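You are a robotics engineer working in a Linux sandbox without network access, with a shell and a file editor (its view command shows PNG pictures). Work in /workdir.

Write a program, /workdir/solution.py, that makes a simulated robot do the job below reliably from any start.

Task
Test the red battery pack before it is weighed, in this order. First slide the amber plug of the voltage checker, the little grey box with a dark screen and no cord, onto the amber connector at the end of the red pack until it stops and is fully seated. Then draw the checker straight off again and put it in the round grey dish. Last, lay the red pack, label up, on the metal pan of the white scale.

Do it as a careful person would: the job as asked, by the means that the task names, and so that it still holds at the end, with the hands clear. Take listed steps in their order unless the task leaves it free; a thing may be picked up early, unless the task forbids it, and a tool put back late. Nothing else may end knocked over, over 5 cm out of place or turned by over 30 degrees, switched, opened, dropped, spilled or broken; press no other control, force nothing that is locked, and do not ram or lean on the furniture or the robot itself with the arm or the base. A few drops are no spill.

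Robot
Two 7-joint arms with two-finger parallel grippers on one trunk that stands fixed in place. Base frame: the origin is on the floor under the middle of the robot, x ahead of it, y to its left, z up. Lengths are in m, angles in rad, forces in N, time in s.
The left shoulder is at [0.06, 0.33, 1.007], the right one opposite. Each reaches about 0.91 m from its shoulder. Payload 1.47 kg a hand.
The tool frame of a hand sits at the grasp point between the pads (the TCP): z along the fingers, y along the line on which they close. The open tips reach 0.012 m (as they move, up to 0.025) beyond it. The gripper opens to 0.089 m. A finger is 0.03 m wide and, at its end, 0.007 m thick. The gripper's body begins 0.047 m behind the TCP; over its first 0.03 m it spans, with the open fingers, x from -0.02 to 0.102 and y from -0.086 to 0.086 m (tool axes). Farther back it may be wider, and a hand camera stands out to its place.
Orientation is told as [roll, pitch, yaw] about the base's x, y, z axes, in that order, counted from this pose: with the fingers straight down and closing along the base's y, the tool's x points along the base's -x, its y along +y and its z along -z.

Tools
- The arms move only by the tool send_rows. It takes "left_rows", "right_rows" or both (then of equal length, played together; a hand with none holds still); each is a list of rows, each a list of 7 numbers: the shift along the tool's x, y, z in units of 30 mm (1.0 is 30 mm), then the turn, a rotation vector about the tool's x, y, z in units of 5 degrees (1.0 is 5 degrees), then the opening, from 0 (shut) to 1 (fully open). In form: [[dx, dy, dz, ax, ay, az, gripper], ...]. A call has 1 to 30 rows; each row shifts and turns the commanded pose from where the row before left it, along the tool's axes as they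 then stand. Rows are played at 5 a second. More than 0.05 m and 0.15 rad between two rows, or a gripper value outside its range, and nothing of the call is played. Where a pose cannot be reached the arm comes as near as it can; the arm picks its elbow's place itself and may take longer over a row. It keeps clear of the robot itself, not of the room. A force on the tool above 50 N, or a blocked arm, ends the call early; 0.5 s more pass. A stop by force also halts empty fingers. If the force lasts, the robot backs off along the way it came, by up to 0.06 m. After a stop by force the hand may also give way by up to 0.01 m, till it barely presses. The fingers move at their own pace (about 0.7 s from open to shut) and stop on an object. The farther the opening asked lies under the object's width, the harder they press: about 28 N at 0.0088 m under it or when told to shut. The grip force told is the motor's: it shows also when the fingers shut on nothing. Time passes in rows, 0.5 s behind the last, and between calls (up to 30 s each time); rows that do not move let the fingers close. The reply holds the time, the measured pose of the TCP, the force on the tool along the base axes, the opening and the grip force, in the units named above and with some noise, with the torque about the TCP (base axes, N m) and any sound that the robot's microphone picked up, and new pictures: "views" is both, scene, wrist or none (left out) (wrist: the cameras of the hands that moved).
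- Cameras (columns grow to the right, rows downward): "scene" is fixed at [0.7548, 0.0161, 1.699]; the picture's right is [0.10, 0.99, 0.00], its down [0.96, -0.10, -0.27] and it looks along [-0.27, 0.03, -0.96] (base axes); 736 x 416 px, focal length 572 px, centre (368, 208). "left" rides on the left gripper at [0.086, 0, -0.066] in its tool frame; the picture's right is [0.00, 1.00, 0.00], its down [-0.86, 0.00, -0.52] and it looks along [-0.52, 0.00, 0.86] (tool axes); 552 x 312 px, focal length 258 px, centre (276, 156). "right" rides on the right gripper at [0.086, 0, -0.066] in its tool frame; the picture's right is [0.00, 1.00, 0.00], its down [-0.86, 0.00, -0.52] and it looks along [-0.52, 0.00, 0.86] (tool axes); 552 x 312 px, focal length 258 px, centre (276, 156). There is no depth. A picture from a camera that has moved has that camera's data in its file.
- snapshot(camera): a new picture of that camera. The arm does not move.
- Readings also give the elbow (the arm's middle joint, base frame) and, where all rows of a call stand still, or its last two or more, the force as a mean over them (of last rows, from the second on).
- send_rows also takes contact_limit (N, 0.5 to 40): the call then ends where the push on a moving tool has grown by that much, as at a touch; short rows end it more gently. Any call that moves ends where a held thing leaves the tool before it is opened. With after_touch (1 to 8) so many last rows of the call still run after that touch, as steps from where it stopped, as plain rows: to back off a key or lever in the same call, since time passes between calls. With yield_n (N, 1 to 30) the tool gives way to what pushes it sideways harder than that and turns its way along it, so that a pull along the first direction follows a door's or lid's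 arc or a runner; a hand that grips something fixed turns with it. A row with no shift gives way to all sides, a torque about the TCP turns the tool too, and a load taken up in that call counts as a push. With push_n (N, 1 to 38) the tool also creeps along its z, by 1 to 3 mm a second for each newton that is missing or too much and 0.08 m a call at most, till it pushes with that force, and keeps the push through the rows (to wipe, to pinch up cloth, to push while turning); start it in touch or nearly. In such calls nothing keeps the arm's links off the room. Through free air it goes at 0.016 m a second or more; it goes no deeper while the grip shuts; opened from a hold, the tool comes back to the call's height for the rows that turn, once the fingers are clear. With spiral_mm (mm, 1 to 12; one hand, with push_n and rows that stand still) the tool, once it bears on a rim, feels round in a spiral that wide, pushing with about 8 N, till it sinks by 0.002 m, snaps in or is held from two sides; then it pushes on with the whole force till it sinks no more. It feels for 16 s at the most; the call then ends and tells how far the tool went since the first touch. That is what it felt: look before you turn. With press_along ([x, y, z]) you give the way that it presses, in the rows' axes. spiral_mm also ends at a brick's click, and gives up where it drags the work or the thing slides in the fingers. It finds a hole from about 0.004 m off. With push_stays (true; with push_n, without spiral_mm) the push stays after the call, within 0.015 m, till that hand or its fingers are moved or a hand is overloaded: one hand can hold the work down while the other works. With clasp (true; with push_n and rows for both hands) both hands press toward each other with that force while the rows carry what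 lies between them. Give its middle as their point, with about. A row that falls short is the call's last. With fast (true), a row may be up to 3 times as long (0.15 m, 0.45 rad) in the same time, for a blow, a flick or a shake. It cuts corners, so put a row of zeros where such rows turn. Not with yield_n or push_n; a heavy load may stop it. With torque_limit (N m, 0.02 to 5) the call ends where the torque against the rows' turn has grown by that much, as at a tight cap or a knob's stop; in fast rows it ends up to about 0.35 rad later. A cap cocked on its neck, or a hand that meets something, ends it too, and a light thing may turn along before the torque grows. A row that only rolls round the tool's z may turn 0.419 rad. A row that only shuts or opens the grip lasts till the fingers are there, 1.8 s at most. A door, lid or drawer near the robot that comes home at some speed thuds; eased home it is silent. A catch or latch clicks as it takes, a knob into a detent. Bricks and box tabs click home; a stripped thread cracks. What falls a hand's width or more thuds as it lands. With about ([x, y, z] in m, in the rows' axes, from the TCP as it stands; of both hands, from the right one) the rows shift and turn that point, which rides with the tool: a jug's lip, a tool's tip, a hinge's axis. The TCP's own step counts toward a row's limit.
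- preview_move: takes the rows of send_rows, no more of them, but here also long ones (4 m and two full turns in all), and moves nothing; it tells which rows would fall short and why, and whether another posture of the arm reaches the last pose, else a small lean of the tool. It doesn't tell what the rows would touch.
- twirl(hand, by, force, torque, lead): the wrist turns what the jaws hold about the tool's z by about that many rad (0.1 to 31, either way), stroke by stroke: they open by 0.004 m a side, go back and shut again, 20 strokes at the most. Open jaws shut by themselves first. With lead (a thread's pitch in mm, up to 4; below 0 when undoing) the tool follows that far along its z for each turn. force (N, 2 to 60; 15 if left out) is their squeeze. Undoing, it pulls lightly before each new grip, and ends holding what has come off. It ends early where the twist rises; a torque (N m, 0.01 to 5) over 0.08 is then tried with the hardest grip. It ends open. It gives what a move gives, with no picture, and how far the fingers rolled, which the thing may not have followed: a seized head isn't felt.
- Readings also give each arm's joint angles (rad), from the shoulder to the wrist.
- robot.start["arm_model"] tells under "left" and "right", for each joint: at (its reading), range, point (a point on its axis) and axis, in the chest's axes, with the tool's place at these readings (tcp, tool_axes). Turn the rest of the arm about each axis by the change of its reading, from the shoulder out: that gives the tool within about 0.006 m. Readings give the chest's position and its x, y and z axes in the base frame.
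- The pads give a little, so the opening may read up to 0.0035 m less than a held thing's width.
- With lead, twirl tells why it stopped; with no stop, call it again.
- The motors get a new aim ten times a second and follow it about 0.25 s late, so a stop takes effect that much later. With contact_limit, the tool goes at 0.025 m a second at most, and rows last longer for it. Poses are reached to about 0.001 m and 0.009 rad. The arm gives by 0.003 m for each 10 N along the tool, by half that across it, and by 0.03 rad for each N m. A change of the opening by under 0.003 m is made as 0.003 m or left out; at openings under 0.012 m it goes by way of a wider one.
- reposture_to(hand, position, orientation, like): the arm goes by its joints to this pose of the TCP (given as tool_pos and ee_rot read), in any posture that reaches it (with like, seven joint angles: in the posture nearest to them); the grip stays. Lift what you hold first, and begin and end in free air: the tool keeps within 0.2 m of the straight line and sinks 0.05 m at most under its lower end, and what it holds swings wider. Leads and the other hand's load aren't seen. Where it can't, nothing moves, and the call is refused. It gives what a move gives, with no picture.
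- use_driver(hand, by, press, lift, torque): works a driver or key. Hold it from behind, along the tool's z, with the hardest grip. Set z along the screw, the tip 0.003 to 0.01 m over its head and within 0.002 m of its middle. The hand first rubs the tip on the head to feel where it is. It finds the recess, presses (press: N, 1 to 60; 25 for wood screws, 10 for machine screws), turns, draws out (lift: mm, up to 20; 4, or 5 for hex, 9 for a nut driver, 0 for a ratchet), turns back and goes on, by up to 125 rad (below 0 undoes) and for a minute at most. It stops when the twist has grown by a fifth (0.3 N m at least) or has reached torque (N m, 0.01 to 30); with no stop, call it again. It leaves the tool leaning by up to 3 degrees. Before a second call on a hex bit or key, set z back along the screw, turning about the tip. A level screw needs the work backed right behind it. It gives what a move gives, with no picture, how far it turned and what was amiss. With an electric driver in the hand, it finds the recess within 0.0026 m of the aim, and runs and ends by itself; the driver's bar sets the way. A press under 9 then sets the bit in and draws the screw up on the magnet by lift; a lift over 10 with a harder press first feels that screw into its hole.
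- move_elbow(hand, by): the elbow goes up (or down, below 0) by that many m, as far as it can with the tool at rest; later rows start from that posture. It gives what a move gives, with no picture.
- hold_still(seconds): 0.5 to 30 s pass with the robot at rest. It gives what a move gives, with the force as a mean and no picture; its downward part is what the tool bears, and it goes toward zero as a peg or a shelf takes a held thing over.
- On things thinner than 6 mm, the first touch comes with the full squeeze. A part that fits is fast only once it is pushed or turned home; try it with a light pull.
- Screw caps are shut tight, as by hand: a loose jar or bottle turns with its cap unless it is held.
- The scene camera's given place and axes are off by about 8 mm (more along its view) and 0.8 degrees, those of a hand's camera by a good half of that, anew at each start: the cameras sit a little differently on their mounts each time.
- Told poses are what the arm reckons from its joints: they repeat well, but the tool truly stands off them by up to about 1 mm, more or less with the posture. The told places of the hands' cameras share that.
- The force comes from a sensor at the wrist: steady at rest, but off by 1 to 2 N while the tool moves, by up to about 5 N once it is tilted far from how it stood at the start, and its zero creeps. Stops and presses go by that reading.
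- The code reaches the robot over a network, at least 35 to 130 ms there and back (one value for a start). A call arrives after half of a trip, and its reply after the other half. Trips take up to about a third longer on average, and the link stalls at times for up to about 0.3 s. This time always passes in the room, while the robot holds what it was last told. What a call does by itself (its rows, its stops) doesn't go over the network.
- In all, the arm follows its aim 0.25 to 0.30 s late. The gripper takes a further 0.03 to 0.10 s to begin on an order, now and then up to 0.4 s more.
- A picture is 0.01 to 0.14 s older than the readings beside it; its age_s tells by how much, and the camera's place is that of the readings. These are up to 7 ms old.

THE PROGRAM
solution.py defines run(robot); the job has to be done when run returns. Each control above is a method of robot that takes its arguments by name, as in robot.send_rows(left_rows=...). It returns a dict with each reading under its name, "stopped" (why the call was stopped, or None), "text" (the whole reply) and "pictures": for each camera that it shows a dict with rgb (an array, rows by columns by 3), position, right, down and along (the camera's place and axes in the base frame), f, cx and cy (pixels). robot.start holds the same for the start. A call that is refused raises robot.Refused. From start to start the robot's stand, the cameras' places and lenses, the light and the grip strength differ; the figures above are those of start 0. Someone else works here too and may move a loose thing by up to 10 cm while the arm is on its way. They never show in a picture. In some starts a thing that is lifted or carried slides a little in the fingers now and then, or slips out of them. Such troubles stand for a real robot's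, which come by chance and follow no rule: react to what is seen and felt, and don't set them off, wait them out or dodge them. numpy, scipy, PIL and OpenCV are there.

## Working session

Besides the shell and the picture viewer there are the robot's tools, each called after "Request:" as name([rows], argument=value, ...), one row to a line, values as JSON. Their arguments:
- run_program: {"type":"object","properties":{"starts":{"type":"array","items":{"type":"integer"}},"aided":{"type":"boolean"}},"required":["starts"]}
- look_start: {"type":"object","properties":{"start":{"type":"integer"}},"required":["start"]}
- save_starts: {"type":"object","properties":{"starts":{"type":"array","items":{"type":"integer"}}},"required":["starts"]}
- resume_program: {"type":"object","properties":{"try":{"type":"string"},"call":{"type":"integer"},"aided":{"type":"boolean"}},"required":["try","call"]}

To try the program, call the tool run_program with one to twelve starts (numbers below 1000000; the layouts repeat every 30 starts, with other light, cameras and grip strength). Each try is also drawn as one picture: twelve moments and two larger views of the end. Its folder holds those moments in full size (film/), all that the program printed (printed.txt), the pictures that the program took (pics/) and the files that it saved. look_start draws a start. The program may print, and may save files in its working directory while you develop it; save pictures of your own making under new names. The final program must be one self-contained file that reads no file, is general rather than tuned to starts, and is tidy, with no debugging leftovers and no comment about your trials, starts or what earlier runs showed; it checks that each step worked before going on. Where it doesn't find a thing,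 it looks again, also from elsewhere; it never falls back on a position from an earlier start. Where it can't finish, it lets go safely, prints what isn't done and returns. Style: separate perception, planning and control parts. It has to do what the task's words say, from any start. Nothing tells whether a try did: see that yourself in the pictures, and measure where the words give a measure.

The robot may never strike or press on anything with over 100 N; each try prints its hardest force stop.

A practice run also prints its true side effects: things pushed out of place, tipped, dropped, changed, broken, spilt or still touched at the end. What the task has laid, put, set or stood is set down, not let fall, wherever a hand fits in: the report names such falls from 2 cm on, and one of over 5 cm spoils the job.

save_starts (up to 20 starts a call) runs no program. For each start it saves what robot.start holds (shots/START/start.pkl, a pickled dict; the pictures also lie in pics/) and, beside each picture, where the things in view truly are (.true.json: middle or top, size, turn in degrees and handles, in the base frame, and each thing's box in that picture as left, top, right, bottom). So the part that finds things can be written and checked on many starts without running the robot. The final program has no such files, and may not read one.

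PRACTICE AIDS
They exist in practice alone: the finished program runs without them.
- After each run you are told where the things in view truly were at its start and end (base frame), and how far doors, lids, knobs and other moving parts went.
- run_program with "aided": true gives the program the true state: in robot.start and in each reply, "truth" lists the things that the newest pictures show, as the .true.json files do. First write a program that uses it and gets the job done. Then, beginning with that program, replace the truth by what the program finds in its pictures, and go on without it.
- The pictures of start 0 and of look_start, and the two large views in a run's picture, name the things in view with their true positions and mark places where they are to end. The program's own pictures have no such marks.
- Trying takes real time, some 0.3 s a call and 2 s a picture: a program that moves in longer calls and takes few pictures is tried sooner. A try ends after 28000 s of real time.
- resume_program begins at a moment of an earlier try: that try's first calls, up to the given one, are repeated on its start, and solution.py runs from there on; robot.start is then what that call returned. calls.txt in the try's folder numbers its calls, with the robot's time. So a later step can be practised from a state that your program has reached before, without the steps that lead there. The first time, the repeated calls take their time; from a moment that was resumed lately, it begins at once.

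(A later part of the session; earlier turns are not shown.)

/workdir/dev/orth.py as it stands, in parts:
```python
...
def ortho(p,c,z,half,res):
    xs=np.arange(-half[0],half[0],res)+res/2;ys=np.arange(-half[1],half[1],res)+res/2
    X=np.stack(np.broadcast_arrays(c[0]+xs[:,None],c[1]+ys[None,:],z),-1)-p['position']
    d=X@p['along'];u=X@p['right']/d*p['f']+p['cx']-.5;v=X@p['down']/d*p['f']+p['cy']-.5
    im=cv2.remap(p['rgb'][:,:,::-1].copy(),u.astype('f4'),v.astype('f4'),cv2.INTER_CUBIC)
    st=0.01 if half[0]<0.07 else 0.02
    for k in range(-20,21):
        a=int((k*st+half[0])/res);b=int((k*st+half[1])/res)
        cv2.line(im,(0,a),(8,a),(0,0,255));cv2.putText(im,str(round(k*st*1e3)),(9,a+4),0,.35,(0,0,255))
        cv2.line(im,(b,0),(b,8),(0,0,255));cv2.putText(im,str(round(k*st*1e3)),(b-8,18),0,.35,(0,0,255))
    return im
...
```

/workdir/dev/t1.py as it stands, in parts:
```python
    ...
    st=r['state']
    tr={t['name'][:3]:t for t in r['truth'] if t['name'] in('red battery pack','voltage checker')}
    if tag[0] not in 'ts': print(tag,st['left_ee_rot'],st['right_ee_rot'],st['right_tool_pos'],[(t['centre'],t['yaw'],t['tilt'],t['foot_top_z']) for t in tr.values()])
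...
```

View /workdir/v/a.png

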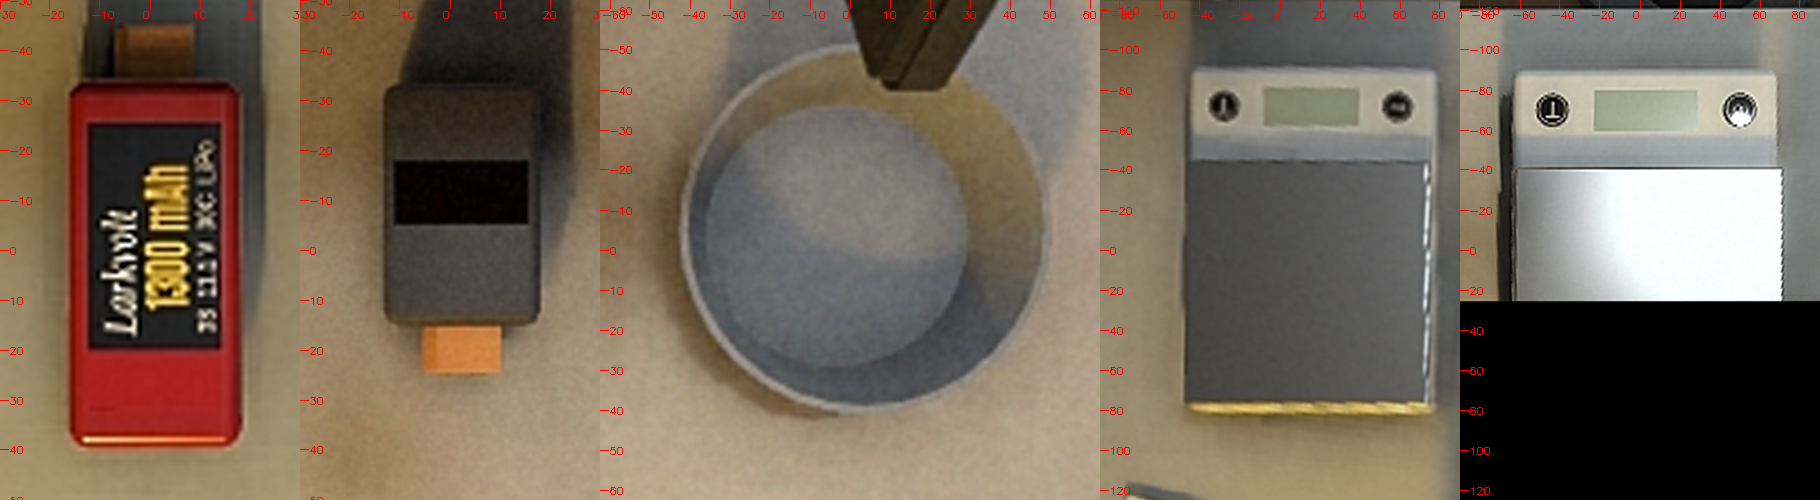

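```bash
mkdir -p /workdir/src; cd /workdir; cat > src/p1.py <<'E'
import itertools
from dataclasses import dataclass

import cv2
import numpy as np
from scipy.ndimage import map_coordinates
from scipy.spatial.transform import Rotation

# =============================================================================
# Geometry
# =============================================================================

UP = np.array([0.0, 0.0, 1.0])
FINGERS_DOWN = np.diag([-1.0, 1.0, -1.0])


def unit(v):
    return v / np.maximum(np.linalg.norm(v, axis=-1, keepdims=True), 1e-12)


def turn(axis, degrees):
    return Rotation.from_euler(axis, degrees, degrees=True).as_matrix()


def wrap(degrees):
    return (degrees + 180.0) % 360.0 - 180.0


@dataclass
class Pose:
    """A frame: its origin, and its axes as the columns of a matrix."""
    p: np.ndarray
    R: np.ndarray

    @staticmethod
    def level(x, y, z, heading):
        return Pose(np.array([x, y, z], float), turn("z", heading))

    @property
    def heading(self):
        return np.degrees(np.arctan2(self.R[1, 0], self.R[0, 0]))

    def __matmul__(self, other):
        return Pose(self.place(other.p), self.R @ other.R)

    def inverse(self):
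        return Pose(-self.R.T @ self.p, self.R.T)

    def place(self, points):
        return np.asarray(points, float) @ self.R.T + self.p

    def shifted(self, by):
        return Pose(self.p + np.asarray(by, float), self.R)

    def nudged(self, step):
        """Shifted by step[:3] and turned by step[3:], both in its own axes."""
        return self @ Pose(step[:3], Rotation.from_rotvec(step[3:]).as_matrix())

    def angle_to(self, other):
        return Rotation.from_matrix(self.R.T @ other.R).magnitude()


# =============================================================================
# Perception: edge models of the things
# =============================================================================

# How log(R, G, B) steps from outside an outline to inside it; 1 is a clear edge.
REDDER = (2.0, -2.0, 0.0)
LESS_RED = (-2.0, 2.0, 0.0)
DARKER = (-1.0, -1.2, -1.0)
MORE_AMBER = (5.0, -3.5, -1.5)
ANY_STEP = (0.0, 0.0, 0.0)
ANY_STEP_GAIN = 4.0


def straight_edge(start, end, outward, count, faces=(UP, -UP), radius=0.0):
    """Samples of an edge that shows wherever just one of its two faces does."""
    start, end = np.array(start, float), np.array(end, float)
    return [(start + (end - start) * (i + 0.5) / count, unit(end - start),
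             np.array(outward, float), *faces, radius) for i in range(count)]


def box_edges(centre, size, radius, spacing):
    half, eye, samples = np.array(size) / 2 - radius, np.eye(3), []
    for along, a, b in itertools.product(range(3), (-1, 1), (-1, 1)):
        first, second = a * eye[(along + 1) % 3], b * eye[(along + 2) % 3]
        middle, arm = centre + half * (first + second), half * eye[along]
        count = max(1, round(2 * half[along] / spacing))
        samples += straight_edge(middle - arm, middle + arm, first + second, count,
                                 (first, second), radius)
    return samples


def patch_edges(centre, size, spacing):
    half, samples = np.array([*size, 0.0]) / 2, []
    for along, side in itertools.product(range(2), (-1, 1)):
        outward, arm = side * np.eye(3)[1 - along], half * np.eye(3)[along]
        middle = centre + half * outward
        samples += straight_edge(middle - arm, middle + arm, outward,
                                 max(2, round(size[along] / spacing)))
    return samples


def ring_edges(centre, radius, count):
    spokes = [turn("z", 360 * i / count)[:, 0] for i in range(count)]
    return [(centre + radius * s, np.cross(UP, s), s, UP, -UP, 0.0) for s in spokes]


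class Shape:
    """The outlines of a thing in its own frame: x ahead, z up from its foot."""

    def __init__(self, name, outlines, solids=(), grain=0.002, is_round=False):
        self.name, self.grain, self.is_round = name, grain, is_round
        self.solids = [(np.array(c), np.array(s) / 2 - 0.001) for c, s in solids]
        samples = [(*s, step, part) for part, (edges, step) in enumerate(outlines) for s in edges]
        (self.point, self.tangent, self.outward, self.face_a, self.face_b, self.radius,
         self.step, self.part) = (np.array(column) for column in zip(*samples))

    def outline(self, eye):
        """Index, place and outward direction of the edge samples seen from eye."""
        ray = eye - self.point
        shown = ((ray * self.face_a).sum(1) > 0) != ((ray * self.face_b).sum(1) > 0)
        across = unit(np.cross(self.tangent, ray))
        across *= np.sign((across * self.outward).sum(1))[:, None]
        points = self.point + self.radius[:, None] * across
        ray = eye - points + 1e-9
        for centre, half in self.solids:
            ends = (np.stack([centre - half, centre + half])[:, None] - points) / ray
            enter, leave = ends.min(0).max(1), ends.max(0).min(1)
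            shown &= (enter > leave) | (leave < 0)
        return np.flatnonzero(shown), points[shown], across[shown]


class Block(Shape):
    """A rounded box with a dark patch on top and an amber connector at its +x end."""

    def __init__(self, name, size, radius, nose, patch_x, patch_size, steps):
        self.length, self.width, self.height = size
        self.nose = self.length / 2 + nose
        body = (0.0, 0.0, self.height / 2), size
        connector = (self.nose - nose / 2, 0.0, self.height / 2), (nose, 0.0156, 0.008)
        patch = patch_edges((patch_x, 0.0, self.height), patch_size, 0.004)
        edges = box_edges(*body, radius, 0.004), patch, box_edges(*connector, 0.0005, 0.003)
        super().__init__(name, zip(edges, steps), (body, connector))


PACK = Block("red pack", (0.072, 0.034, 0.021), 0.003, 0.011, 0.0057, (0.045, 0.0265),
             (REDDER, LESS_RED, ANY_STEP))
CHECKER = Block("checker", (0.048, 0.032, 0.013), 0.0025, 0.010, -0.0027, (0.013, 0.027),
                (DARKER, DARKER, MORE_AMBER))

DISH_RADIUS, DISH_HEIGHT, DISH_FLOOR = 0.046, 0.020, 0.005
DISH = Shape("dish", [(ring_edges((0, 0, DISH_HEIGHT), DISH_RADIUS, 40), ANY_STEP),
                      (ring_edges((0, 0, DISH_HEIGHT), DISH_RADIUS - 0.002, 40), ANY_STEP)],
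             is_round=True)

# The scale's frame lies under the middle of its pan; its keys are toward -x.
PAN_SIZE, PAN_HEIGHT = 0.120, 0.030
SCALE_BODY = (-0.024, 0.0, 0.011), (0.180, 0.130, 0.022)
SCALE = Shape("scale", [
    (box_edges(*SCALE_BODY, 0.005, 0.016), ANY_STEP),
    (patch_edges((0, 0, PAN_HEIGHT), (PAN_SIZE, PAN_SIZE), 0.014), ANY_STEP),
    (ring_edges((-0.092, -0.045, 0.023), 0.008, 8)
     + ring_edges((-0.092, 0.045, 0.023), 0.008, 8), DARKER),
    (patch_edges((-0.092, 0, 0.022), (0.020, 0.052), 0.010), ANY_STEP),
], [SCALE_BODY, ((0, 0, 0.028), (PAN_SIZE, PAN_SIZE, 0.004))], grain=0.003)


# =============================================================================
# Perception: finding the models in pictures
# =============================================================================

class View:
    """A picture as log colours, with its camera (axes: right, down, along)."""

    def __init__(self, picture, camera=None):
        axes = np.array([picture[k] for k in ("right", "down", "along")], float).T
        self.camera = camera or Pose(np.array(picture["position"], float), axes)
        self.focal = picture["f"]
        self.centre = np.array([picture["cx"], picture["cy"]]) - 0.5
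        self.rgb = np.asarray(picture["rgb"], np.float32)
        self.colour = np.log(cv2.GaussianBlur(self.rgb, (0, 0), 0.7) + 12.0)
        self.clear = np.zeros(self.rgb.shape[:2], np.uint8)
        self.clear[3:-3, 3:-3] = 1

    def project(self, points):
        local = self.camera.inverse().place(points)
        return self.centre + self.focal * local[..., :2] / np.maximum(local[..., 2:], 1e-3)

    def block(self, corners):
        """Leave out of account what lies behind the convex body with these corners."""
        pixels = np.clip(self.project(corners), -4000, 4000).astype(np.int32)
        cv2.fillConvexPoly(self.clear, cv2.convexHull(pixels), 0)

    def sees(self, pixels):
        at = [pixels[..., 1], pixels[..., 0]]
        return map_coordinates(self.clear, at, order=0) > 0

    def colour_at(self, pixels):
        maps = pixels.astype(np.float32)
        return cv2.remap(self.colour, maps, None, cv2.INTER_LINEAR,
                         borderMode=cv2.BORDER_REPLICATE)


def edge_strength(change, step):
    """How well a change of log colour (last axis) answers the expected step."""
    step = np.asarray(step)
    return np.where(step.any(-1), (change * step).sum(-1),
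                    ANY_STEP_GAIN * np.linalg.norm(change, axis=-1))


def match_edges(view, shape, pose, reach):
    """For each visible edge sample, the best picture edge within reach (m) across it.

    Returns the samples' indices, offsets (px), strengths, and the offsets'
    derivatives by a nudge of the pose.
    """
    index, points, across = shape.outline(pose.inverse().place(view.camera.p))
    pixels = view.project(pose.place(points))
    seen = view.sees(pixels)
    index, points, across, pixels = index[seen], points[seen], across[seen], pixels[seen]
    if len(index) < 8:
        return None
    tiny = 1e-4
    by_axis = np.stack([view.project(pose.place(points + tiny * axis)) - pixels
                        for axis in np.eye(3)], 1) / tiny
    tangent = unit(np.einsum("nij,ni->nj", by_axis, shape.tangent[index]))
    normal = tangent[:, ::-1] * (1, -1)
    slope = np.einsum("nij,nj->ni", by_axis, normal)
    sense = np.sign((slope * across).sum(1))[:, None]
    normal, slope = normal * sense, slope * sense

    window = max(1.5, reach * np.median(np.linalg.norm(slope, axis=1)))
    count = int(np.ceil(2 * window))
    offsets = np.arange(-count - 3, count + 4) / 2
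    line = pixels[:, None] + offsets[:, None] * normal[:, None]
    profile = sum(view.colour_at(line + s * tangent[:, None]) for s in (-1, 0, 1)) / 3
    strength = edge_strength(profile[:, :-4] - profile[:, 4:], shape.step[index][:, None])
    offsets = offsets[2:-2]
    liked = np.tanh(strength / 2) * np.exp(-0.25 * (offsets / window) ** 2)
    peak = (strength[:, 1:-1] >= strength[:, :-2]) & (strength[:, 1:-1] >= strength[:, 2:])
    best = np.where(peak, liked[:, 1:-1], -1).argmax(1) + 1
    rows = np.arange(len(index))
    before, at, after = (strength[rows, best + k] for k in (-1, 0, 1))
    fine = np.clip((after - before) / np.maximum(2 * at - before - after, 1e-6), -1, 1) / 4
    return (index, offsets[best] + fine, np.clip(at * peak[rows, best - 1], 0, 1),
            np.hstack([slope, np.cross(points, slope)]))


@dataclass
class Sighting:
    pose: Pose
    score: float      # share of the visible outline that the picture confirms
    shown: float      # share of the outline that is in view


def fit(view, shape, pose, spread, reach=0.005):
    """Draws a pose onto the picture's edges; spread bounds its six nudges (m, rad)."""
    spread, total = np.array(spread), np.zeros(6)
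    for share in (1.0, 0.6, 0.35, 0.2, 0.2):
        matches = match_edges(view, shape, pose, reach * share)
        if matches is None:
            return Sighting(pose, 0.0, 0.0)
        _, offset, strength, slope = matches
        step = np.zeros(6)
        for blur in (8.0, 4.0, 2.0, 1.0, 1.0):
            miss = (offset - slope @ step) / (blur * max(share, 0.5))
            weight = 4 * strength / (1 + miss ** 2)
            step = np.linalg.solve((slope.T * weight) @ slope + np.diag(spread ** -2),
                                   slope.T @ (weight * offset) - total / spread ** 2)
        pose, total = pose.nudged(step), total + step
    return rate(view, shape, pose)


def rate(view, shape, pose):
    matches = match_edges(view, shape, pose, 0.0008)
    if matches is None:
        return Sighting(pose, 0.0, 0.0)
    index, offset, strength, slope = matches
    slack = np.maximum(1.0, 0.0007 * np.linalg.norm(slope[:, :3], axis=1))
    support = strength * np.exp(-0.5 * (offset / slack) ** 4)
    parts = [shape.part[index] == part for part in np.unique(shape.part[index])]
    score = np.average([support[p].mean() for p in parts], weights=[p.sum() ** 0.5 for p in parts])
    whole = len(shape.outline(pose.inverse().place(view.camera.p))[0])
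    return Sighting(pose, score, len(index) / whole)


def candidates(view, shape, rest, area, count=5):
    """Likely poses within area (x0, x1, y0, y1) of a shape that lies as rest does.

    The picture is rectified onto the plane of the shape's top, and the outline
    as seen from above is slid and turned over it.
    """
    index, points, across = shape.outline(rest.inverse().place(rest.p + 100 * UP))
    points, across = rest.place(points), across @ rest.R.T
    grain, top = shape.grain, np.percentile(points[:, 2], 75)
    pad = int(np.linalg.norm(points[:, :2], axis=1).max() / grain) + 2
    xs, ys = (np.arange(lo - pad * grain, hi + pad * grain, grain)
              for lo, hi in (area[:2], area[2:]))
    plane = np.stack(np.broadcast_arrays(xs[:, None], ys[None, :], top), -1)
    pixels = np.clip(view.project(plane), -9, 9999)
    corners = ((-1, -1), (-1, 1), (1, -1), (1, 1))
    colour = sum(view.colour_at(np.clip(view.project(plane + np.r_[c, 0] * grain / 4), -9, 9999))
                 for c in corners) / 4
    seen = view.sees(pixels)
    d_x, d_y = np.gradient(-2 * colour, axis=(0, 1))
    answers = {}

    def answer(step, sector):
        if (step, sector) not in answers:
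            c, s = np.cos(sector * np.pi / 8), np.sin(sector * np.pi / 8)
            match = (edge_strength(c * d_x + s * d_y, np.float32(step))
                     - 0.7 * np.abs(edge_strength(c * d_y - s * d_x, np.float32(step))))
            match = cv2.dilate(np.clip(match * seen, 0, 1).astype(np.float32), np.ones((3, 3)))
            answers[step, sector] = (100 * np.where(seen, match, 0.3)).astype(np.uint16)
        return answers[step, sector]

    rows, columns = len(xs) - 2 * pad, len(ys) - 2 * pad
    headings = [0] if shape.is_round else range(0, 360, 6)
    scores = np.zeros((len(headings), rows, columns), np.uint16)
    for score, heading in zip(scores, headings):
        cells = np.rint(points @ turn("z", heading).T / grain).astype(int) + pad
        bearings = np.arctan2(across[:, 1], across[:, 0]) + np.radians(heading)
        sectors = np.rint(bearings / (np.pi / 8)).astype(int) % 16
        for (i, j, _), sector, step in zip(cells, sectors, shape.step[index]):
            score += answer(tuple(step), sector)[i:i + rows, j:j + columns]

    best, poses = cv2.blur(scores.max(0).astype(np.float32), (3, 3)), []
    for _ in range(count):
        i, j = np.unravel_index(best.argmax(), best.shape)
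        if best[i, j] < 35 * len(index):
            break
        heading = headings[scores[:, i, j].argmax()]
        poses += [Pose.level(xs[i + pad], ys[j + pad], 0, heading + flip) @ rest
                  for flip in ((0,) if shape.is_round else (0, 180))]
        best[max(0, i - 4):i + 5, max(0, j - 4):j + 5] = 0
    return poses


# Spreads of the nudges x, y, z, roll, pitch, yaw that a fit may make.
LYING = (0.02, 0.02, 0.001, 1e-4, 1e-4, 0.3)
ANY_HEIGHT = (0.02, 0.02, 0.02, 1e-4, 1e-4, 0.3)


def search(view, shape, rest, area, spread=LYING):
    found = [fit(view, shape, pose, spread) for pose in candidates(view, shape, rest, area)]
    return sorted(found, key=lambda s: -s.score * min(1.0, 0.4 + s.shown))
E
cat > dev/vis.py <<'E'
import pickle,json,time,sys,glob
exec(open('/workdir/src/p1.py').read())
np.set_printoptions(precision=4,suppress=True,linewidth=170)
NAMES={'red battery pack':PACK,'voltage checker':CHECKER,'grey parts dish':DISH,'bench scale':SCALE}
def true_xy(t,shape,pose):
    off={PACK:0.0055,CHECKER:0.005,DISH:0,SCALE:-0.024}[shape]
    return pose.place([off,0,0])[:2]-np.array(t['centre'][:2])
def draw(view,shape,pose,sc=3,pad=12,im=None,size=None):
    i,p,a=shape.outline(pose.inverse().place(view.camera.p)); px=view.project(pose.place(p)); ok=view.sees(px)
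    lo=np.clip(px.min(0)-pad,0,np.array(view.rgb.shape[1::-1])-20).astype(int);hi=np.maximum(np.minimum(px.max(0)+pad,view.rgb.shape[1::-1]).astype(int),lo+20)
    if size: sc=min(size/(hi-lo))
    im=cv2.resize((255*(view.rgb[lo[1]:hi[1],lo[0]:hi[0],::-1]/255)**0.7).astype(np.uint8),None,fx=sc,fy=sc,interpolation=cv2.INTER_CUBIC)
    for q,o in zip(px,ok): cv2.circle(im,tuple(np.round(((q-lo+.5)*sc-.5)*8).astype(int).tolist()),9,(0,255,0) if o else(255,0,255),-1,cv2.LINE_AA,3)
    return im
def sheet(ims,cols,name='/workdir/v/a.png'):
    H=max(i.shape[0] for i in ims);W=max(i.shape[1] for i in ims)
    ims=[cv2.copyMakeBorder(i,0,H-i.shape[0],0,W-i.shape[1],0) for i in ims]
    while len(ims)%cols: ims.append(np.zeros_like(ims[0]))
    cv2.imwrite(name,np.vstack([np.hstack(ims[i:i+cols]) for i in range(0,len(ims),cols)]))
def label(im,t): cv2.putText(im,t,(3,12),0,0.42,(0,255,255),1); return im
E
cat > dev/t4.py <<'E'
exec(open('/workdir/dev/vis.py').read())
cam=sys.argv[1];rows=[]
for s in range(int(sys.argv[2]),int(sys.argv[3])):
    v=View(pickle.load(open(f'shots/{s}/start.pkl','rb'))['pictures'][cam]);T={t['name']:t for t in json.load(open(f'shots/{s}/pics/000_{cam}.true.json'))['things']}
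    o=f'{s:2d}';t0=time.time()
    for n,sh in NAMES.items():
        f=search(v,sh,Pose.level(0,0,.75,0),(0.48,0.9,-0.5,0.5),ANY_HEIGHT)
        if not f or n not in T: o+=' | none   '+' '*22;continue
        e=np.linalg.norm(true_xy(T[n],sh,f[0].pose))
        oth=[g.score for g in f if np.linalg.norm(g.pose.p[:2]-f[0].pose.p[:2])>0.03];fl=[g.score for g in f if abs(wrap(g.pose.heading-f[0].pose.heading))>30 and np.linalg.norm(g.pose.p[:2]-f[0].pose.p[:2])<0.03]
        o+=f' | {e*1e3:3.0f} {f[0].pose.heading:4.0f} z{(f[0].pose.p[2]-.75)*1e3:3.0f} {f[0].score:.2f} {max(oth+[0]):.2f} {max(fl+[0]):.2f}'
    print(o,round(time.time()-t0,1))
E
python3 dev/t4.py scene 0 20
```

```text
 0 |  13  179 z-59 0.77 0.00 0.53 |  12   -1 z-34 0.85 0.58 0.47 |  17    0 z-54 0.85 0.00 0.00 |  11   -0 z-30 0.75 0.35 0.42 1.8
 1 |   7  179 z-31 0.77 0.39 0.52 |   5   -0 z  4 0.85 0.59 0.45 |  14   -0 z-30 0.90 0.00 0.00 |   2   -1 z 12 0.75 0.38 0.42 1.7
 2 |  23  179 z-40 0.77 0.00 0.59 |  14   -2 z  4 0.77 0.58 0.43 |  17   -0 z-35 0.92 0.00 0.00 |  29   -1 z-12 0.72 0.35 0.37 1.6
 3 |  23 -179 z-44 0.80 0.00 0.58 |  19   -0 z  4 0.82 0.64 0.43 |  14   -0 z-42 0.92 0.00 0.00 |  20   -1 z  2 0.65 0.29 0.38 1.7
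 4 |   8  180 z-42 0.71 0.00 0.56 |   3   -0 z -6 0.85 0.57 0.45 |   9   -0 z-42 0.95 0.00 0.00 |   6   -1 z-10 0.73 0.50 0.37 1.7
 5 |  17  179 z-47 0.75 0.28 0.48 |  13   -0 z-16 0.91 0.62 0.53 |  20    0 z-39 0.87 0.48 0.00 |  10   -0 z-11 0.77 0.47 0.37 1.7
 6 |  36 -180 z-29 0.71 0.00 0.48 |  32   -1 z -5 0.88 0.57 0.54 |  35    0 z -6 0.86 0.59 0.00 |  26    0 z -1 0.74 0.40 0.32 1.7
 7 |   3 -179 z-32 0.84 0.00 0.67 |   3    0 z  4 0.86 0.62 0.46 |  11    0 z-32 0.89 0.00 0.00 |  10    1 z -0 0.71 0.47 0.37 1.7
 8 |  27  179 z-45 0.77 0.00 0.59 |  14    0 z -3 0.86 0.57 0.42 |  12   -0 z-16 0.81 0.43 0.00 |  18   -0 z  5 0.62 0.37 0.40 1.7
 9 |  15 -179 z-39 0.69 0.15 0.45 |  12   -0 z-19 0.86 0.55 0.54 |  13   -0 z-17 0.81 0.43 0.00 |   7    0 z -3 0.78 0.52 0.36 1.7
10 |  16 -179 z-26 0.65 0.00 0.50 |  15   -0 z-19 0.88 0.54 0.54 |  14    0 z -6 0.80 0.00 0.00 |  12    0 z -0 0.78 0.35 0.37 1.7
11 |   4 -179 z-49 0.79 0.00 0.58 |  10    1 z -5 0.82 0.62 0.43 |  15    0 z-21 0.81 0.00 0.00 |   4    1 z -3 0.75 0.52 0.36 1.7
12 |   7  179 z-30 0.70 0.00 0.46 |   1    1 z-10 0.90 0.60 0.54 |   4    0 z -5 0.79 0.39 0.00 |   7    0 z  8 0.73 0.48 0.38 1.7
13 |  11 -179 z-19 0.79 0.00 0.56 |   9    1 z -8 0.94 0.57 0.54 |  19    0 z-30 0.90 0.00 0.00 |   9   -0 z -2 0.84 0.41 0.39 1.8
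14 |   8 -179 z-20 0.78 0.00 0.53 |   9    1 z  3 0.90 0.65 0.49 |  20    0 z-29 0.93 0.00 0.00 |   3    1 z 10 0.81 0.39 0.43 1.8
15 |   8 -180 z-23 0.82 0.00 0.63 |   7   -0 z -9 0.90 0.61 0.49 |  13    0 z-33 0.87 0.00 0.00 |   8    0 z -5 0.79 0.32 0.36 1.8
16 |  17  180 z-38 0.75 0.43 0.52 |  10   -0 z -9 0.89 0.61 0.46 |   8   -0 z-19 0.74 0.00 0.00 |  14   -1 z -3 0.63 0.48 0.35 1.7
17 |  25  180 z-48 0.74 0.00 0.62 |  10   -0 z  8 0.84 0.63 0.45 |  16   -0 z-29 0.91 0.00 0.00 |  10   -1 z 16 0.76 0.32 0.39 1.7
18 |  14 -180 z-56 0.75 0.00 0.61 |   7   -0 z -0 0.77 0.60 0.44 |   2    0 z-42 0.91 0.00 0.00 |  10   -0 z 13 0.74 0.42 0.35 1.7
19 |  30 -180 z-73 0.71 0.27 0.50 |  12    1 z-16 0.85 0.57 0.52 |  10   -0 z-27 0.87 0.48 0.00 |   8    1 z 10 0.56 0.39 0.42 1.7
```

```bash
cd /workdir; ls; ls dev src runs; cat src/p1.py
```

```text
dev
pics
runs
shots
solution.py
src
start0
v
dev:
fing.py
k1.py
lib.py
lib2.py
mont.py
orth.py
summ.py
t1.py
t2.py
t3.py
t4.py
tl.py
vis.py

runs:
003_start0
004_start0
005_start3
006_start3
007_start3
008_start3
009_start3
010_start3

src:
p1.py
import itertools
from dataclasses import dataclass

import cv2
import numpy as np
from scipy.ndimage import map_coordinates
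from scipy.spatial.transform import Rotation

# =============================================================================
# Geometry
# =============================================================================

UP = np.array([0.0, 0.0, 1.0])
FINGERS_DOWN = np.diag([-1.0, 1.0, -1.0])


def unit(v):
    return v / np.maximum(np.linalg.norm(v, axis=-1, keepdims=True), 1e-12)


def turn(axis, degrees):
    return Rotation.from_euler(axis, degrees, degrees=True).as_matrix()


def wrap(degrees):
    return (degrees + 180.0) % 360.0 - 180.0


@dataclass
class Pose:
    """A frame: its origin, and its axes as the columns of a matrix."""
    p: np.ndarray
    R: np.ndarray

    @staticmethod
    def level(x, y, z, heading):
        return Pose(np.array([x, y, z], float), turn("z", heading))

    @property
    def heading(self):
        return np.degrees(np.arctan2(self.R[1, 0], self.R[0, 0]))

    def __matmul__(self, other):
        return Pose(self.place(other.p), self.R @ other.R)

    def inverse(self):
        return Pose(-self.R.T @ self.p, self.R.T)

    def place(self, points):
        return np.asarray(points, float) @ self.R.T + self.p

    def shifted(self, by):
        return Pose(self.p + np.asarray(by, float), self.R)

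    def nudged(self, step):
        """Shifted by step[:3] and turned by step[3:], both in its own axes."""
        return self @ Pose(step[:3], Rotation.from_rotvec(step[3:]).as_matrix())

    def angle_to(self, other):
        return Rotation.from_matrix(self.R.T @ other.R).magnitude()


# =============================================================================
# Perception: edge models of the things
# =============================================================================

# How log(R, G, B) steps from outside an outline to inside it; 1 is a clear edge.
REDDER = (2.0, -2.0, 0.0)
LESS_RED = (-2.0, 2.0, 0.0)
DARKER = (-1.0, -1.2, -1.0)
MORE_AMBER = (5.0, -3.5, -1.5)
ANY_STEP = (0.0, 0.0, 0.0)
ANY_STEP_GAIN = 4.0


def straight_edge(start, end, outward, count, faces=(UP, -UP), radius=0.0):
    """Samples of an edge that shows wherever just one of its two faces does."""
    start, end = np.array(start, float), np.array(end, float)
    return [(start + (end - start) * (i + 0.5) / count, unit(end - start),
             np.array(outward, float), *faces, radius) for i in range(count)]


def box_edges(centre, size, radius, spacing):
    half, eye, samples = np.array(size) / 2 - radius, np.eye(3), []
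    for along, a, b in itertools.product(range(3), (-1, 1), (-1, 1)):
        first, second = a * eye[(along + 1) % 3], b * eye[(along + 2) % 3]
        middle, arm = centre + half * (first + second), half * eye[along]
        count = max(1, round(2 * half[along] / spacing))
        samples += straight_edge(middle - arm, middle + arm, first + second, count,
                                 (first, second), radius)
    return samples


def patch_edges(centre, size, spacing):
    half, samples = np.array([*size, 0.0]) / 2, []
    for along, side in itertools.product(range(2), (-1, 1)):
        outward, arm = side * np.eye(3)[1 - along], half * np.eye(3)[along]
        middle = centre + half * outward
        samples += straight_edge(middle - arm, middle + arm, outward,
                                 max(2, round(size[along] / spacing)))
    return samples


def ring_edges(centre, radius, count):
    spokes = [turn("z", 360 * i / count)[:, 0] for i in range(count)]
    return [(centre + radius * s, np.cross(UP, s), s, UP, -UP, 0.0) for s in spokes]


class Shape:
    """The outlines of a thing in its own frame: x ahead, z up from its foot."""

    def __init__(self, name, outlines, solids=(), grain=0.002, is_round=False):
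        self.name, self.grain, self.is_round = name, grain, is_round
        self.solids = [(np.array(c), np.array(s) / 2 - 0.001) for c, s in solids]
        samples = [(*s, step, part) for part, (edges, step) in enumerate(outlines) for s in edges]
        (self.point, self.tangent, self.outward, self.face_a, self.face_b, self.radius,
         self.step, self.part) = (np.array(column) for column in zip(*samples))

    def outline(self, eye):
        """Index, place and outward direction of the edge samples seen from eye."""
        ray = eye - self.point
        shown = ((ray * self.face_a).sum(1) > 0) != ((ray * self.face_b).sum(1) > 0)
        across = unit(np.cross(self.tangent, ray))
        across *= np.sign((across * self.outward).sum(1))[:, None]
        points = self.point + self.radius[:, None] * across
        ray = eye - points + 1e-9
        for centre, half in self.solids:
            ends = (np.stack([centre - half, centre + half])[:, None] - points) / ray
            enter, leave = ends.min(0).max(1), ends.max(0).min(1)
            shown &= (enter > leave) | (leave < 0)
        return np.flatnonzero(shown), points[shown], across[shown]


class Block(Shape):
    """A rounded box with a dark patch on top and an amber connector at its +x end."""

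    def __init__(self, name, size, radius, nose, patch_x, patch_size, steps):
        self.length, self.width, self.height = size
        self.nose = self.length / 2 + nose
        body = (0.0, 0.0, self.height / 2), size
        connector = (self.nose - nose / 2, 0.0, self.height / 2), (nose, 0.0156, 0.008)
        patch = patch_edges((patch_x, 0.0, self.height), patch_size, 0.004)
        edges = box_edges(*body, radius, 0.004), patch, box_edges(*connector, 0.0005, 0.003)
        super().__init__(name, zip(edges, steps), (body, connector))


PACK = Block("red pack", (0.072, 0.034, 0.021), 0.003, 0.011, 0.0057, (0.045, 0.0265),
             (REDDER, LESS_RED, ANY_STEP))
CHECKER = Block("checker", (0.048, 0.032, 0.013), 0.0025, 0.010, -0.0027, (0.013, 0.027),
                (DARKER, DARKER, MORE_AMBER))

DISH_RADIUS, DISH_HEIGHT, DISH_FLOOR = 0.046, 0.020, 0.005
DISH = Shape("dish", [(ring_edges((0, 0, DISH_HEIGHT), DISH_RADIUS, 40), ANY_STEP),
                      (ring_edges((0, 0, DISH_HEIGHT), DISH_RADIUS - 0.002, 40), ANY_STEP)],
             is_round=True)

# The scale's frame lies under the middle of its pan; its keys are toward -x.
PAN_SIZE, PAN_HEIGHT = 0.120, 0.030
SCALE_BODY = (-0.024, 0.0, 0.011), (0.180, 0.130, 0.022)
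SCALE = Shape("scale", [
    (box_edges(*SCALE_BODY, 0.005, 0.016), ANY_STEP),
    (patch_edges((0, 0, PAN_HEIGHT), (PAN_SIZE, PAN_SIZE), 0.014), ANY_STEP),
    (ring_edges((-0.092, -0.045, 0.023), 0.008, 8)
     + ring_edges((-0.092, 0.045, 0.023), 0.008, 8), DARKER),
    (patch_edges((-0.092, 0, 0.022), (0.020, 0.052), 0.010), ANY_STEP),
], [SCALE_BODY, ((0, 0, 0.028), (PAN_SIZE, PAN_SIZE, 0.004))], grain=0.003)


# =============================================================================
# Perception: finding the models in pictures
# =============================================================================

class View:
    """A picture as log colours, with its camera (axes: right, down, along)."""

    def __init__(self, picture, camera=None):
        axes = np.array([picture[k] for k in ("right", "down", "along")], float).T
        self.camera = camera or Pose(np.array(picture["position"], float), axes)
        self.focal = picture["f"]
        self.centre = np.array([picture["cx"], picture["cy"]]) - 0.5
        self.rgb = np.asarray(picture["rgb"], np.float32)
        self.colour = np.log(cv2.GaussianBlur(self.rgb, (0, 0), 0.7) + 12.0)
        self.clear = np.zeros(self.rgb.shape[:2], np.uint8)
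        self.clear[3:-3, 3:-3] = 1

    def project(self, points):
        local = self.camera.inverse().place(points)
        return self.centre + self.focal * local[..., :2] / np.maximum(local[..., 2:], 1e-3)

    def block(self, corners):
        """Leave out of account what lies behind the convex body with these corners."""
        pixels = np.clip(self.project(corners), -4000, 4000).astype(np.int32)
        cv2.fillConvexPoly(self.clear, cv2.convexHull(pixels), 0)

    def sees(self, pixels):
        at = [pixels[..., 1], pixels[..., 0]]
        return map_coordinates(self.clear, at, order=0) > 0

    def colour_at(self, pixels):
        maps = pixels.astype(np.float32)
        return cv2.remap(self.colour, maps, None, cv2.INTER_LINEAR,
                         borderMode=cv2.BORDER_REPLICATE)


def edge_strength(change, step):
    """How well a change of log colour (last axis) answers the expected step."""
    step = np.asarray(step)
    return np.where(step.any(-1), (change * step).sum(-1),
                    ANY_STEP_GAIN * np.linalg.norm(change, axis=-1))


def match_edges(view, shape, pose, reach):
    """For each visible edge sample, the best picture edge within reach (m) across it.

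    Returns the samples' indices, offsets (px), strengths, and the offsets'
    derivatives by a nudge of the pose.
    """
    index, points, across = shape.outline(pose.inverse().place(view.camera.p))
    pixels = view.project(pose.place(points))
    seen = view.sees(pixels)
    index, points, across, pixels = index[seen], points[seen], across[seen], pixels[seen]
    if len(index) < 8:
        return None
    tiny = 1e-4
    by_axis = np.stack([view.project(pose.place(points + tiny * axis)) - pixels
                        for axis in np.eye(3)], 1) / tiny
    tangent = unit(np.einsum("nij,ni->nj", by_axis, shape.tangent[index]))
    normal = tangent[:, ::-1] * (1, -1)
    slope = np.einsum("nij,nj->ni", by_axis, normal)
    sense = np.sign((slope * across).sum(1))[:, None]
    normal, slope = normal * sense, slope * sense

    window = max(1.5, reach * np.median(np.linalg.norm(slope, axis=1)))
    count = int(np.ceil(2 * window))
    offsets = np.arange(-count - 3, count + 4) / 2
    line = pixels[:, None] + offsets[:, None] * normal[:, None]
    profile = sum(view.colour_at(line + s * tangent[:, None]) for s in (-1, 0, 1)) / 3
    strength = edge_strength(profile[:, :-4] - profile[:, 4:], shape.step[index][:, None])
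    offsets = offsets[2:-2]
    liked = np.tanh(strength / 2) * np.exp(-0.25 * (offsets / window) ** 2)
    peak = (strength[:, 1:-1] >= strength[:, :-2]) & (strength[:, 1:-1] >= strength[:, 2:])
    best = np.where(peak, liked[:, 1:-1], -1).argmax(1) + 1
    rows = np.arange(len(index))
    before, at, after = (strength[rows, best + k] for k in (-1, 0, 1))
    fine = np.clip((after - before) / np.maximum(2 * at - before - after, 1e-6), -1, 1) / 4
    return (index, offsets[best] + fine, np.clip(at * peak[rows, best - 1], 0, 1),
            np.hstack([slope, np.cross(points, slope)]))


@dataclass
class Sighting:
    pose: Pose
    score: float      # share of the visible outline that the picture confirms
    shown: float      # share of the outline that is in view


def fit(view, shape, pose, spread, reach=0.005):
    """Draws a pose onto the picture's edges; spread bounds its six nudges (m, rad)."""
    spread, total = np.array(spread), np.zeros(6)
    for share in (1.0, 0.6, 0.35, 0.2, 0.2):
        matches = match_edges(view, shape, pose, reach * share)
        if matches is None:
            return Sighting(pose, 0.0, 0.0)
        _, offset, strength, slope = matches
        step = np.zeros(6)
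        for blur in (8.0, 4.0, 2.0, 1.0, 1.0):
            miss = (offset - slope @ step) / (blur * max(share, 0.5))
            weight = 4 * strength / (1 + miss ** 2)
            step = np.linalg.solve((slope.T * weight) @ slope + np.diag(spread ** -2),
                                   slope.T @ (weight * offset) - total / spread ** 2)
        pose, total = pose.nudged(step), total + step
    return rate(view, shape, pose)


def rate(view, shape, pose):
    matches = match_edges(view, shape, pose, 0.0008)
    if matches is None:
        return Sighting(pose, 0.0, 0.0)
    index, offset, strength, slope = matches
    slack = np.maximum(1.0, 0.0007 * np.linalg.norm(slope[:, :3], axis=1))
    support = strength * np.exp(-0.5 * (offset / slack) ** 4)
    parts = [shape.part[index] == part for part in np.unique(shape.part[index])]
    score = np.average([support[p].mean() for p in parts], weights=[p.sum() ** 0.5 for p in parts])
    whole = len(shape.outline(pose.inverse().place(view.camera.p))[0])
    return Sighting(pose, score, len(index) / whole)


def candidates(view, shape, rest, area, count=5):
    """Likely poses within area (x0, x1, y0, y1) of a shape that lies as rest does.

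    The picture is rectified onto the plane of the shape's top, and the outline
    as seen from above is slid and turned over it.
    """
    index, points, across = shape.outline(rest.inverse().place(rest.p + 100 * UP))
    points, across = rest.place(points), across @ rest.R.T
    grain, top = shape.grain, np.percentile(points[:, 2], 75)
    pad = int(np.linalg.norm(points[:, :2], axis=1).max() / grain) + 2
    xs, ys = (np.arange(lo - pad * grain, hi + pad * grain, grain)
              for lo, hi in (area[:2], area[2:]))
    plane = np.stack(np.broadcast_arrays(xs[:, None], ys[None, :], top), -1)
    pixels = np.clip(view.project(plane), -9, 9999)
    corners = ((-1, -1), (-1, 1), (1, -1), (1, 1))
    colour = sum(view.colour_at(np.clip(view.project(plane + np.r_[c, 0] * grain / 4), -9, 9999))
                 for c in corners) / 4
    seen = view.sees(pixels)
    d_x, d_y = np.gradient(-2 * colour, axis=(0, 1))
    answers = {}

    def answer(step, sector):
        if (step, sector) not in answers:
            c, s = np.cos(sector * np.pi / 8), np.sin(sector * np.pi / 8)
            match = (edge_strength(c * d_x + s * d_y, np.float32(step))
                     - 0.7 * np.abs(edge_strength(c * d_y - s * d_x, np.float32(step))))
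            match = cv2.dilate(np.clip(match * seen, 0, 1).astype(np.float32), np.ones((3, 3)))
            answers[step, sector] = (100 * np.where(seen, match, 0.3)).astype(np.uint16)
        return answers[step, sector]

    rows, columns = len(xs) - 2 * pad, len(ys) - 2 * pad
    headings = [0] if shape.is_round else range(0, 360, 6)
    scores = np.zeros((len(headings), rows, columns), np.uint16)
    for score, heading in zip(scores, headings):
        cells = np.rint(points @ turn("z", heading).T / grain).astype(int) + pad
        bearings = np.arctan2(across[:, 1], across[:, 0]) + np.radians(heading)
        sectors = np.rint(bearings / (np.pi / 8)).astype(int) % 16
        for (i, j, _), sector, step in zip(cells, sectors, shape.step[index]):
            score += answer(tuple(step), sector)[i:i + rows, j:j + columns]

    best, poses = cv2.blur(scores.max(0).astype(np.float32), (3, 3)), []
    for _ in range(count):
        i, j = np.unravel_index(best.argmax(), best.shape)
        if best[i, j] < 35 * len(index):
            break
        heading = headings[scores[:, i, j].argmax()]
        poses += [Pose.level(xs[i + pad], ys[j + pad], 0, heading + flip) @ rest
                  for flip in ((0,) if shape.is_round else (0, 180))]
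        best[max(0, i - 4):i + 5, max(0, j - 4):j + 5] = 0
    return poses


# Spreads of the nudges x, y, z, roll, pitch, yaw that a fit may make.
LYING = (0.02, 0.02, 0.001, 1e-4, 1e-4, 0.3)
ANY_HEIGHT = (0.02, 0.02, 0.02, 1e-4, 1e-4, 0.3)


def search(view, shape, rest, area, spread=LYING):
    found = [fit(view, shape, pose, spread) for pose in candidates(view, shape, rest, area)]
    return sorted(found, key=lambda s: -s.score * min(1.0, 0.4 + s.shown))
```

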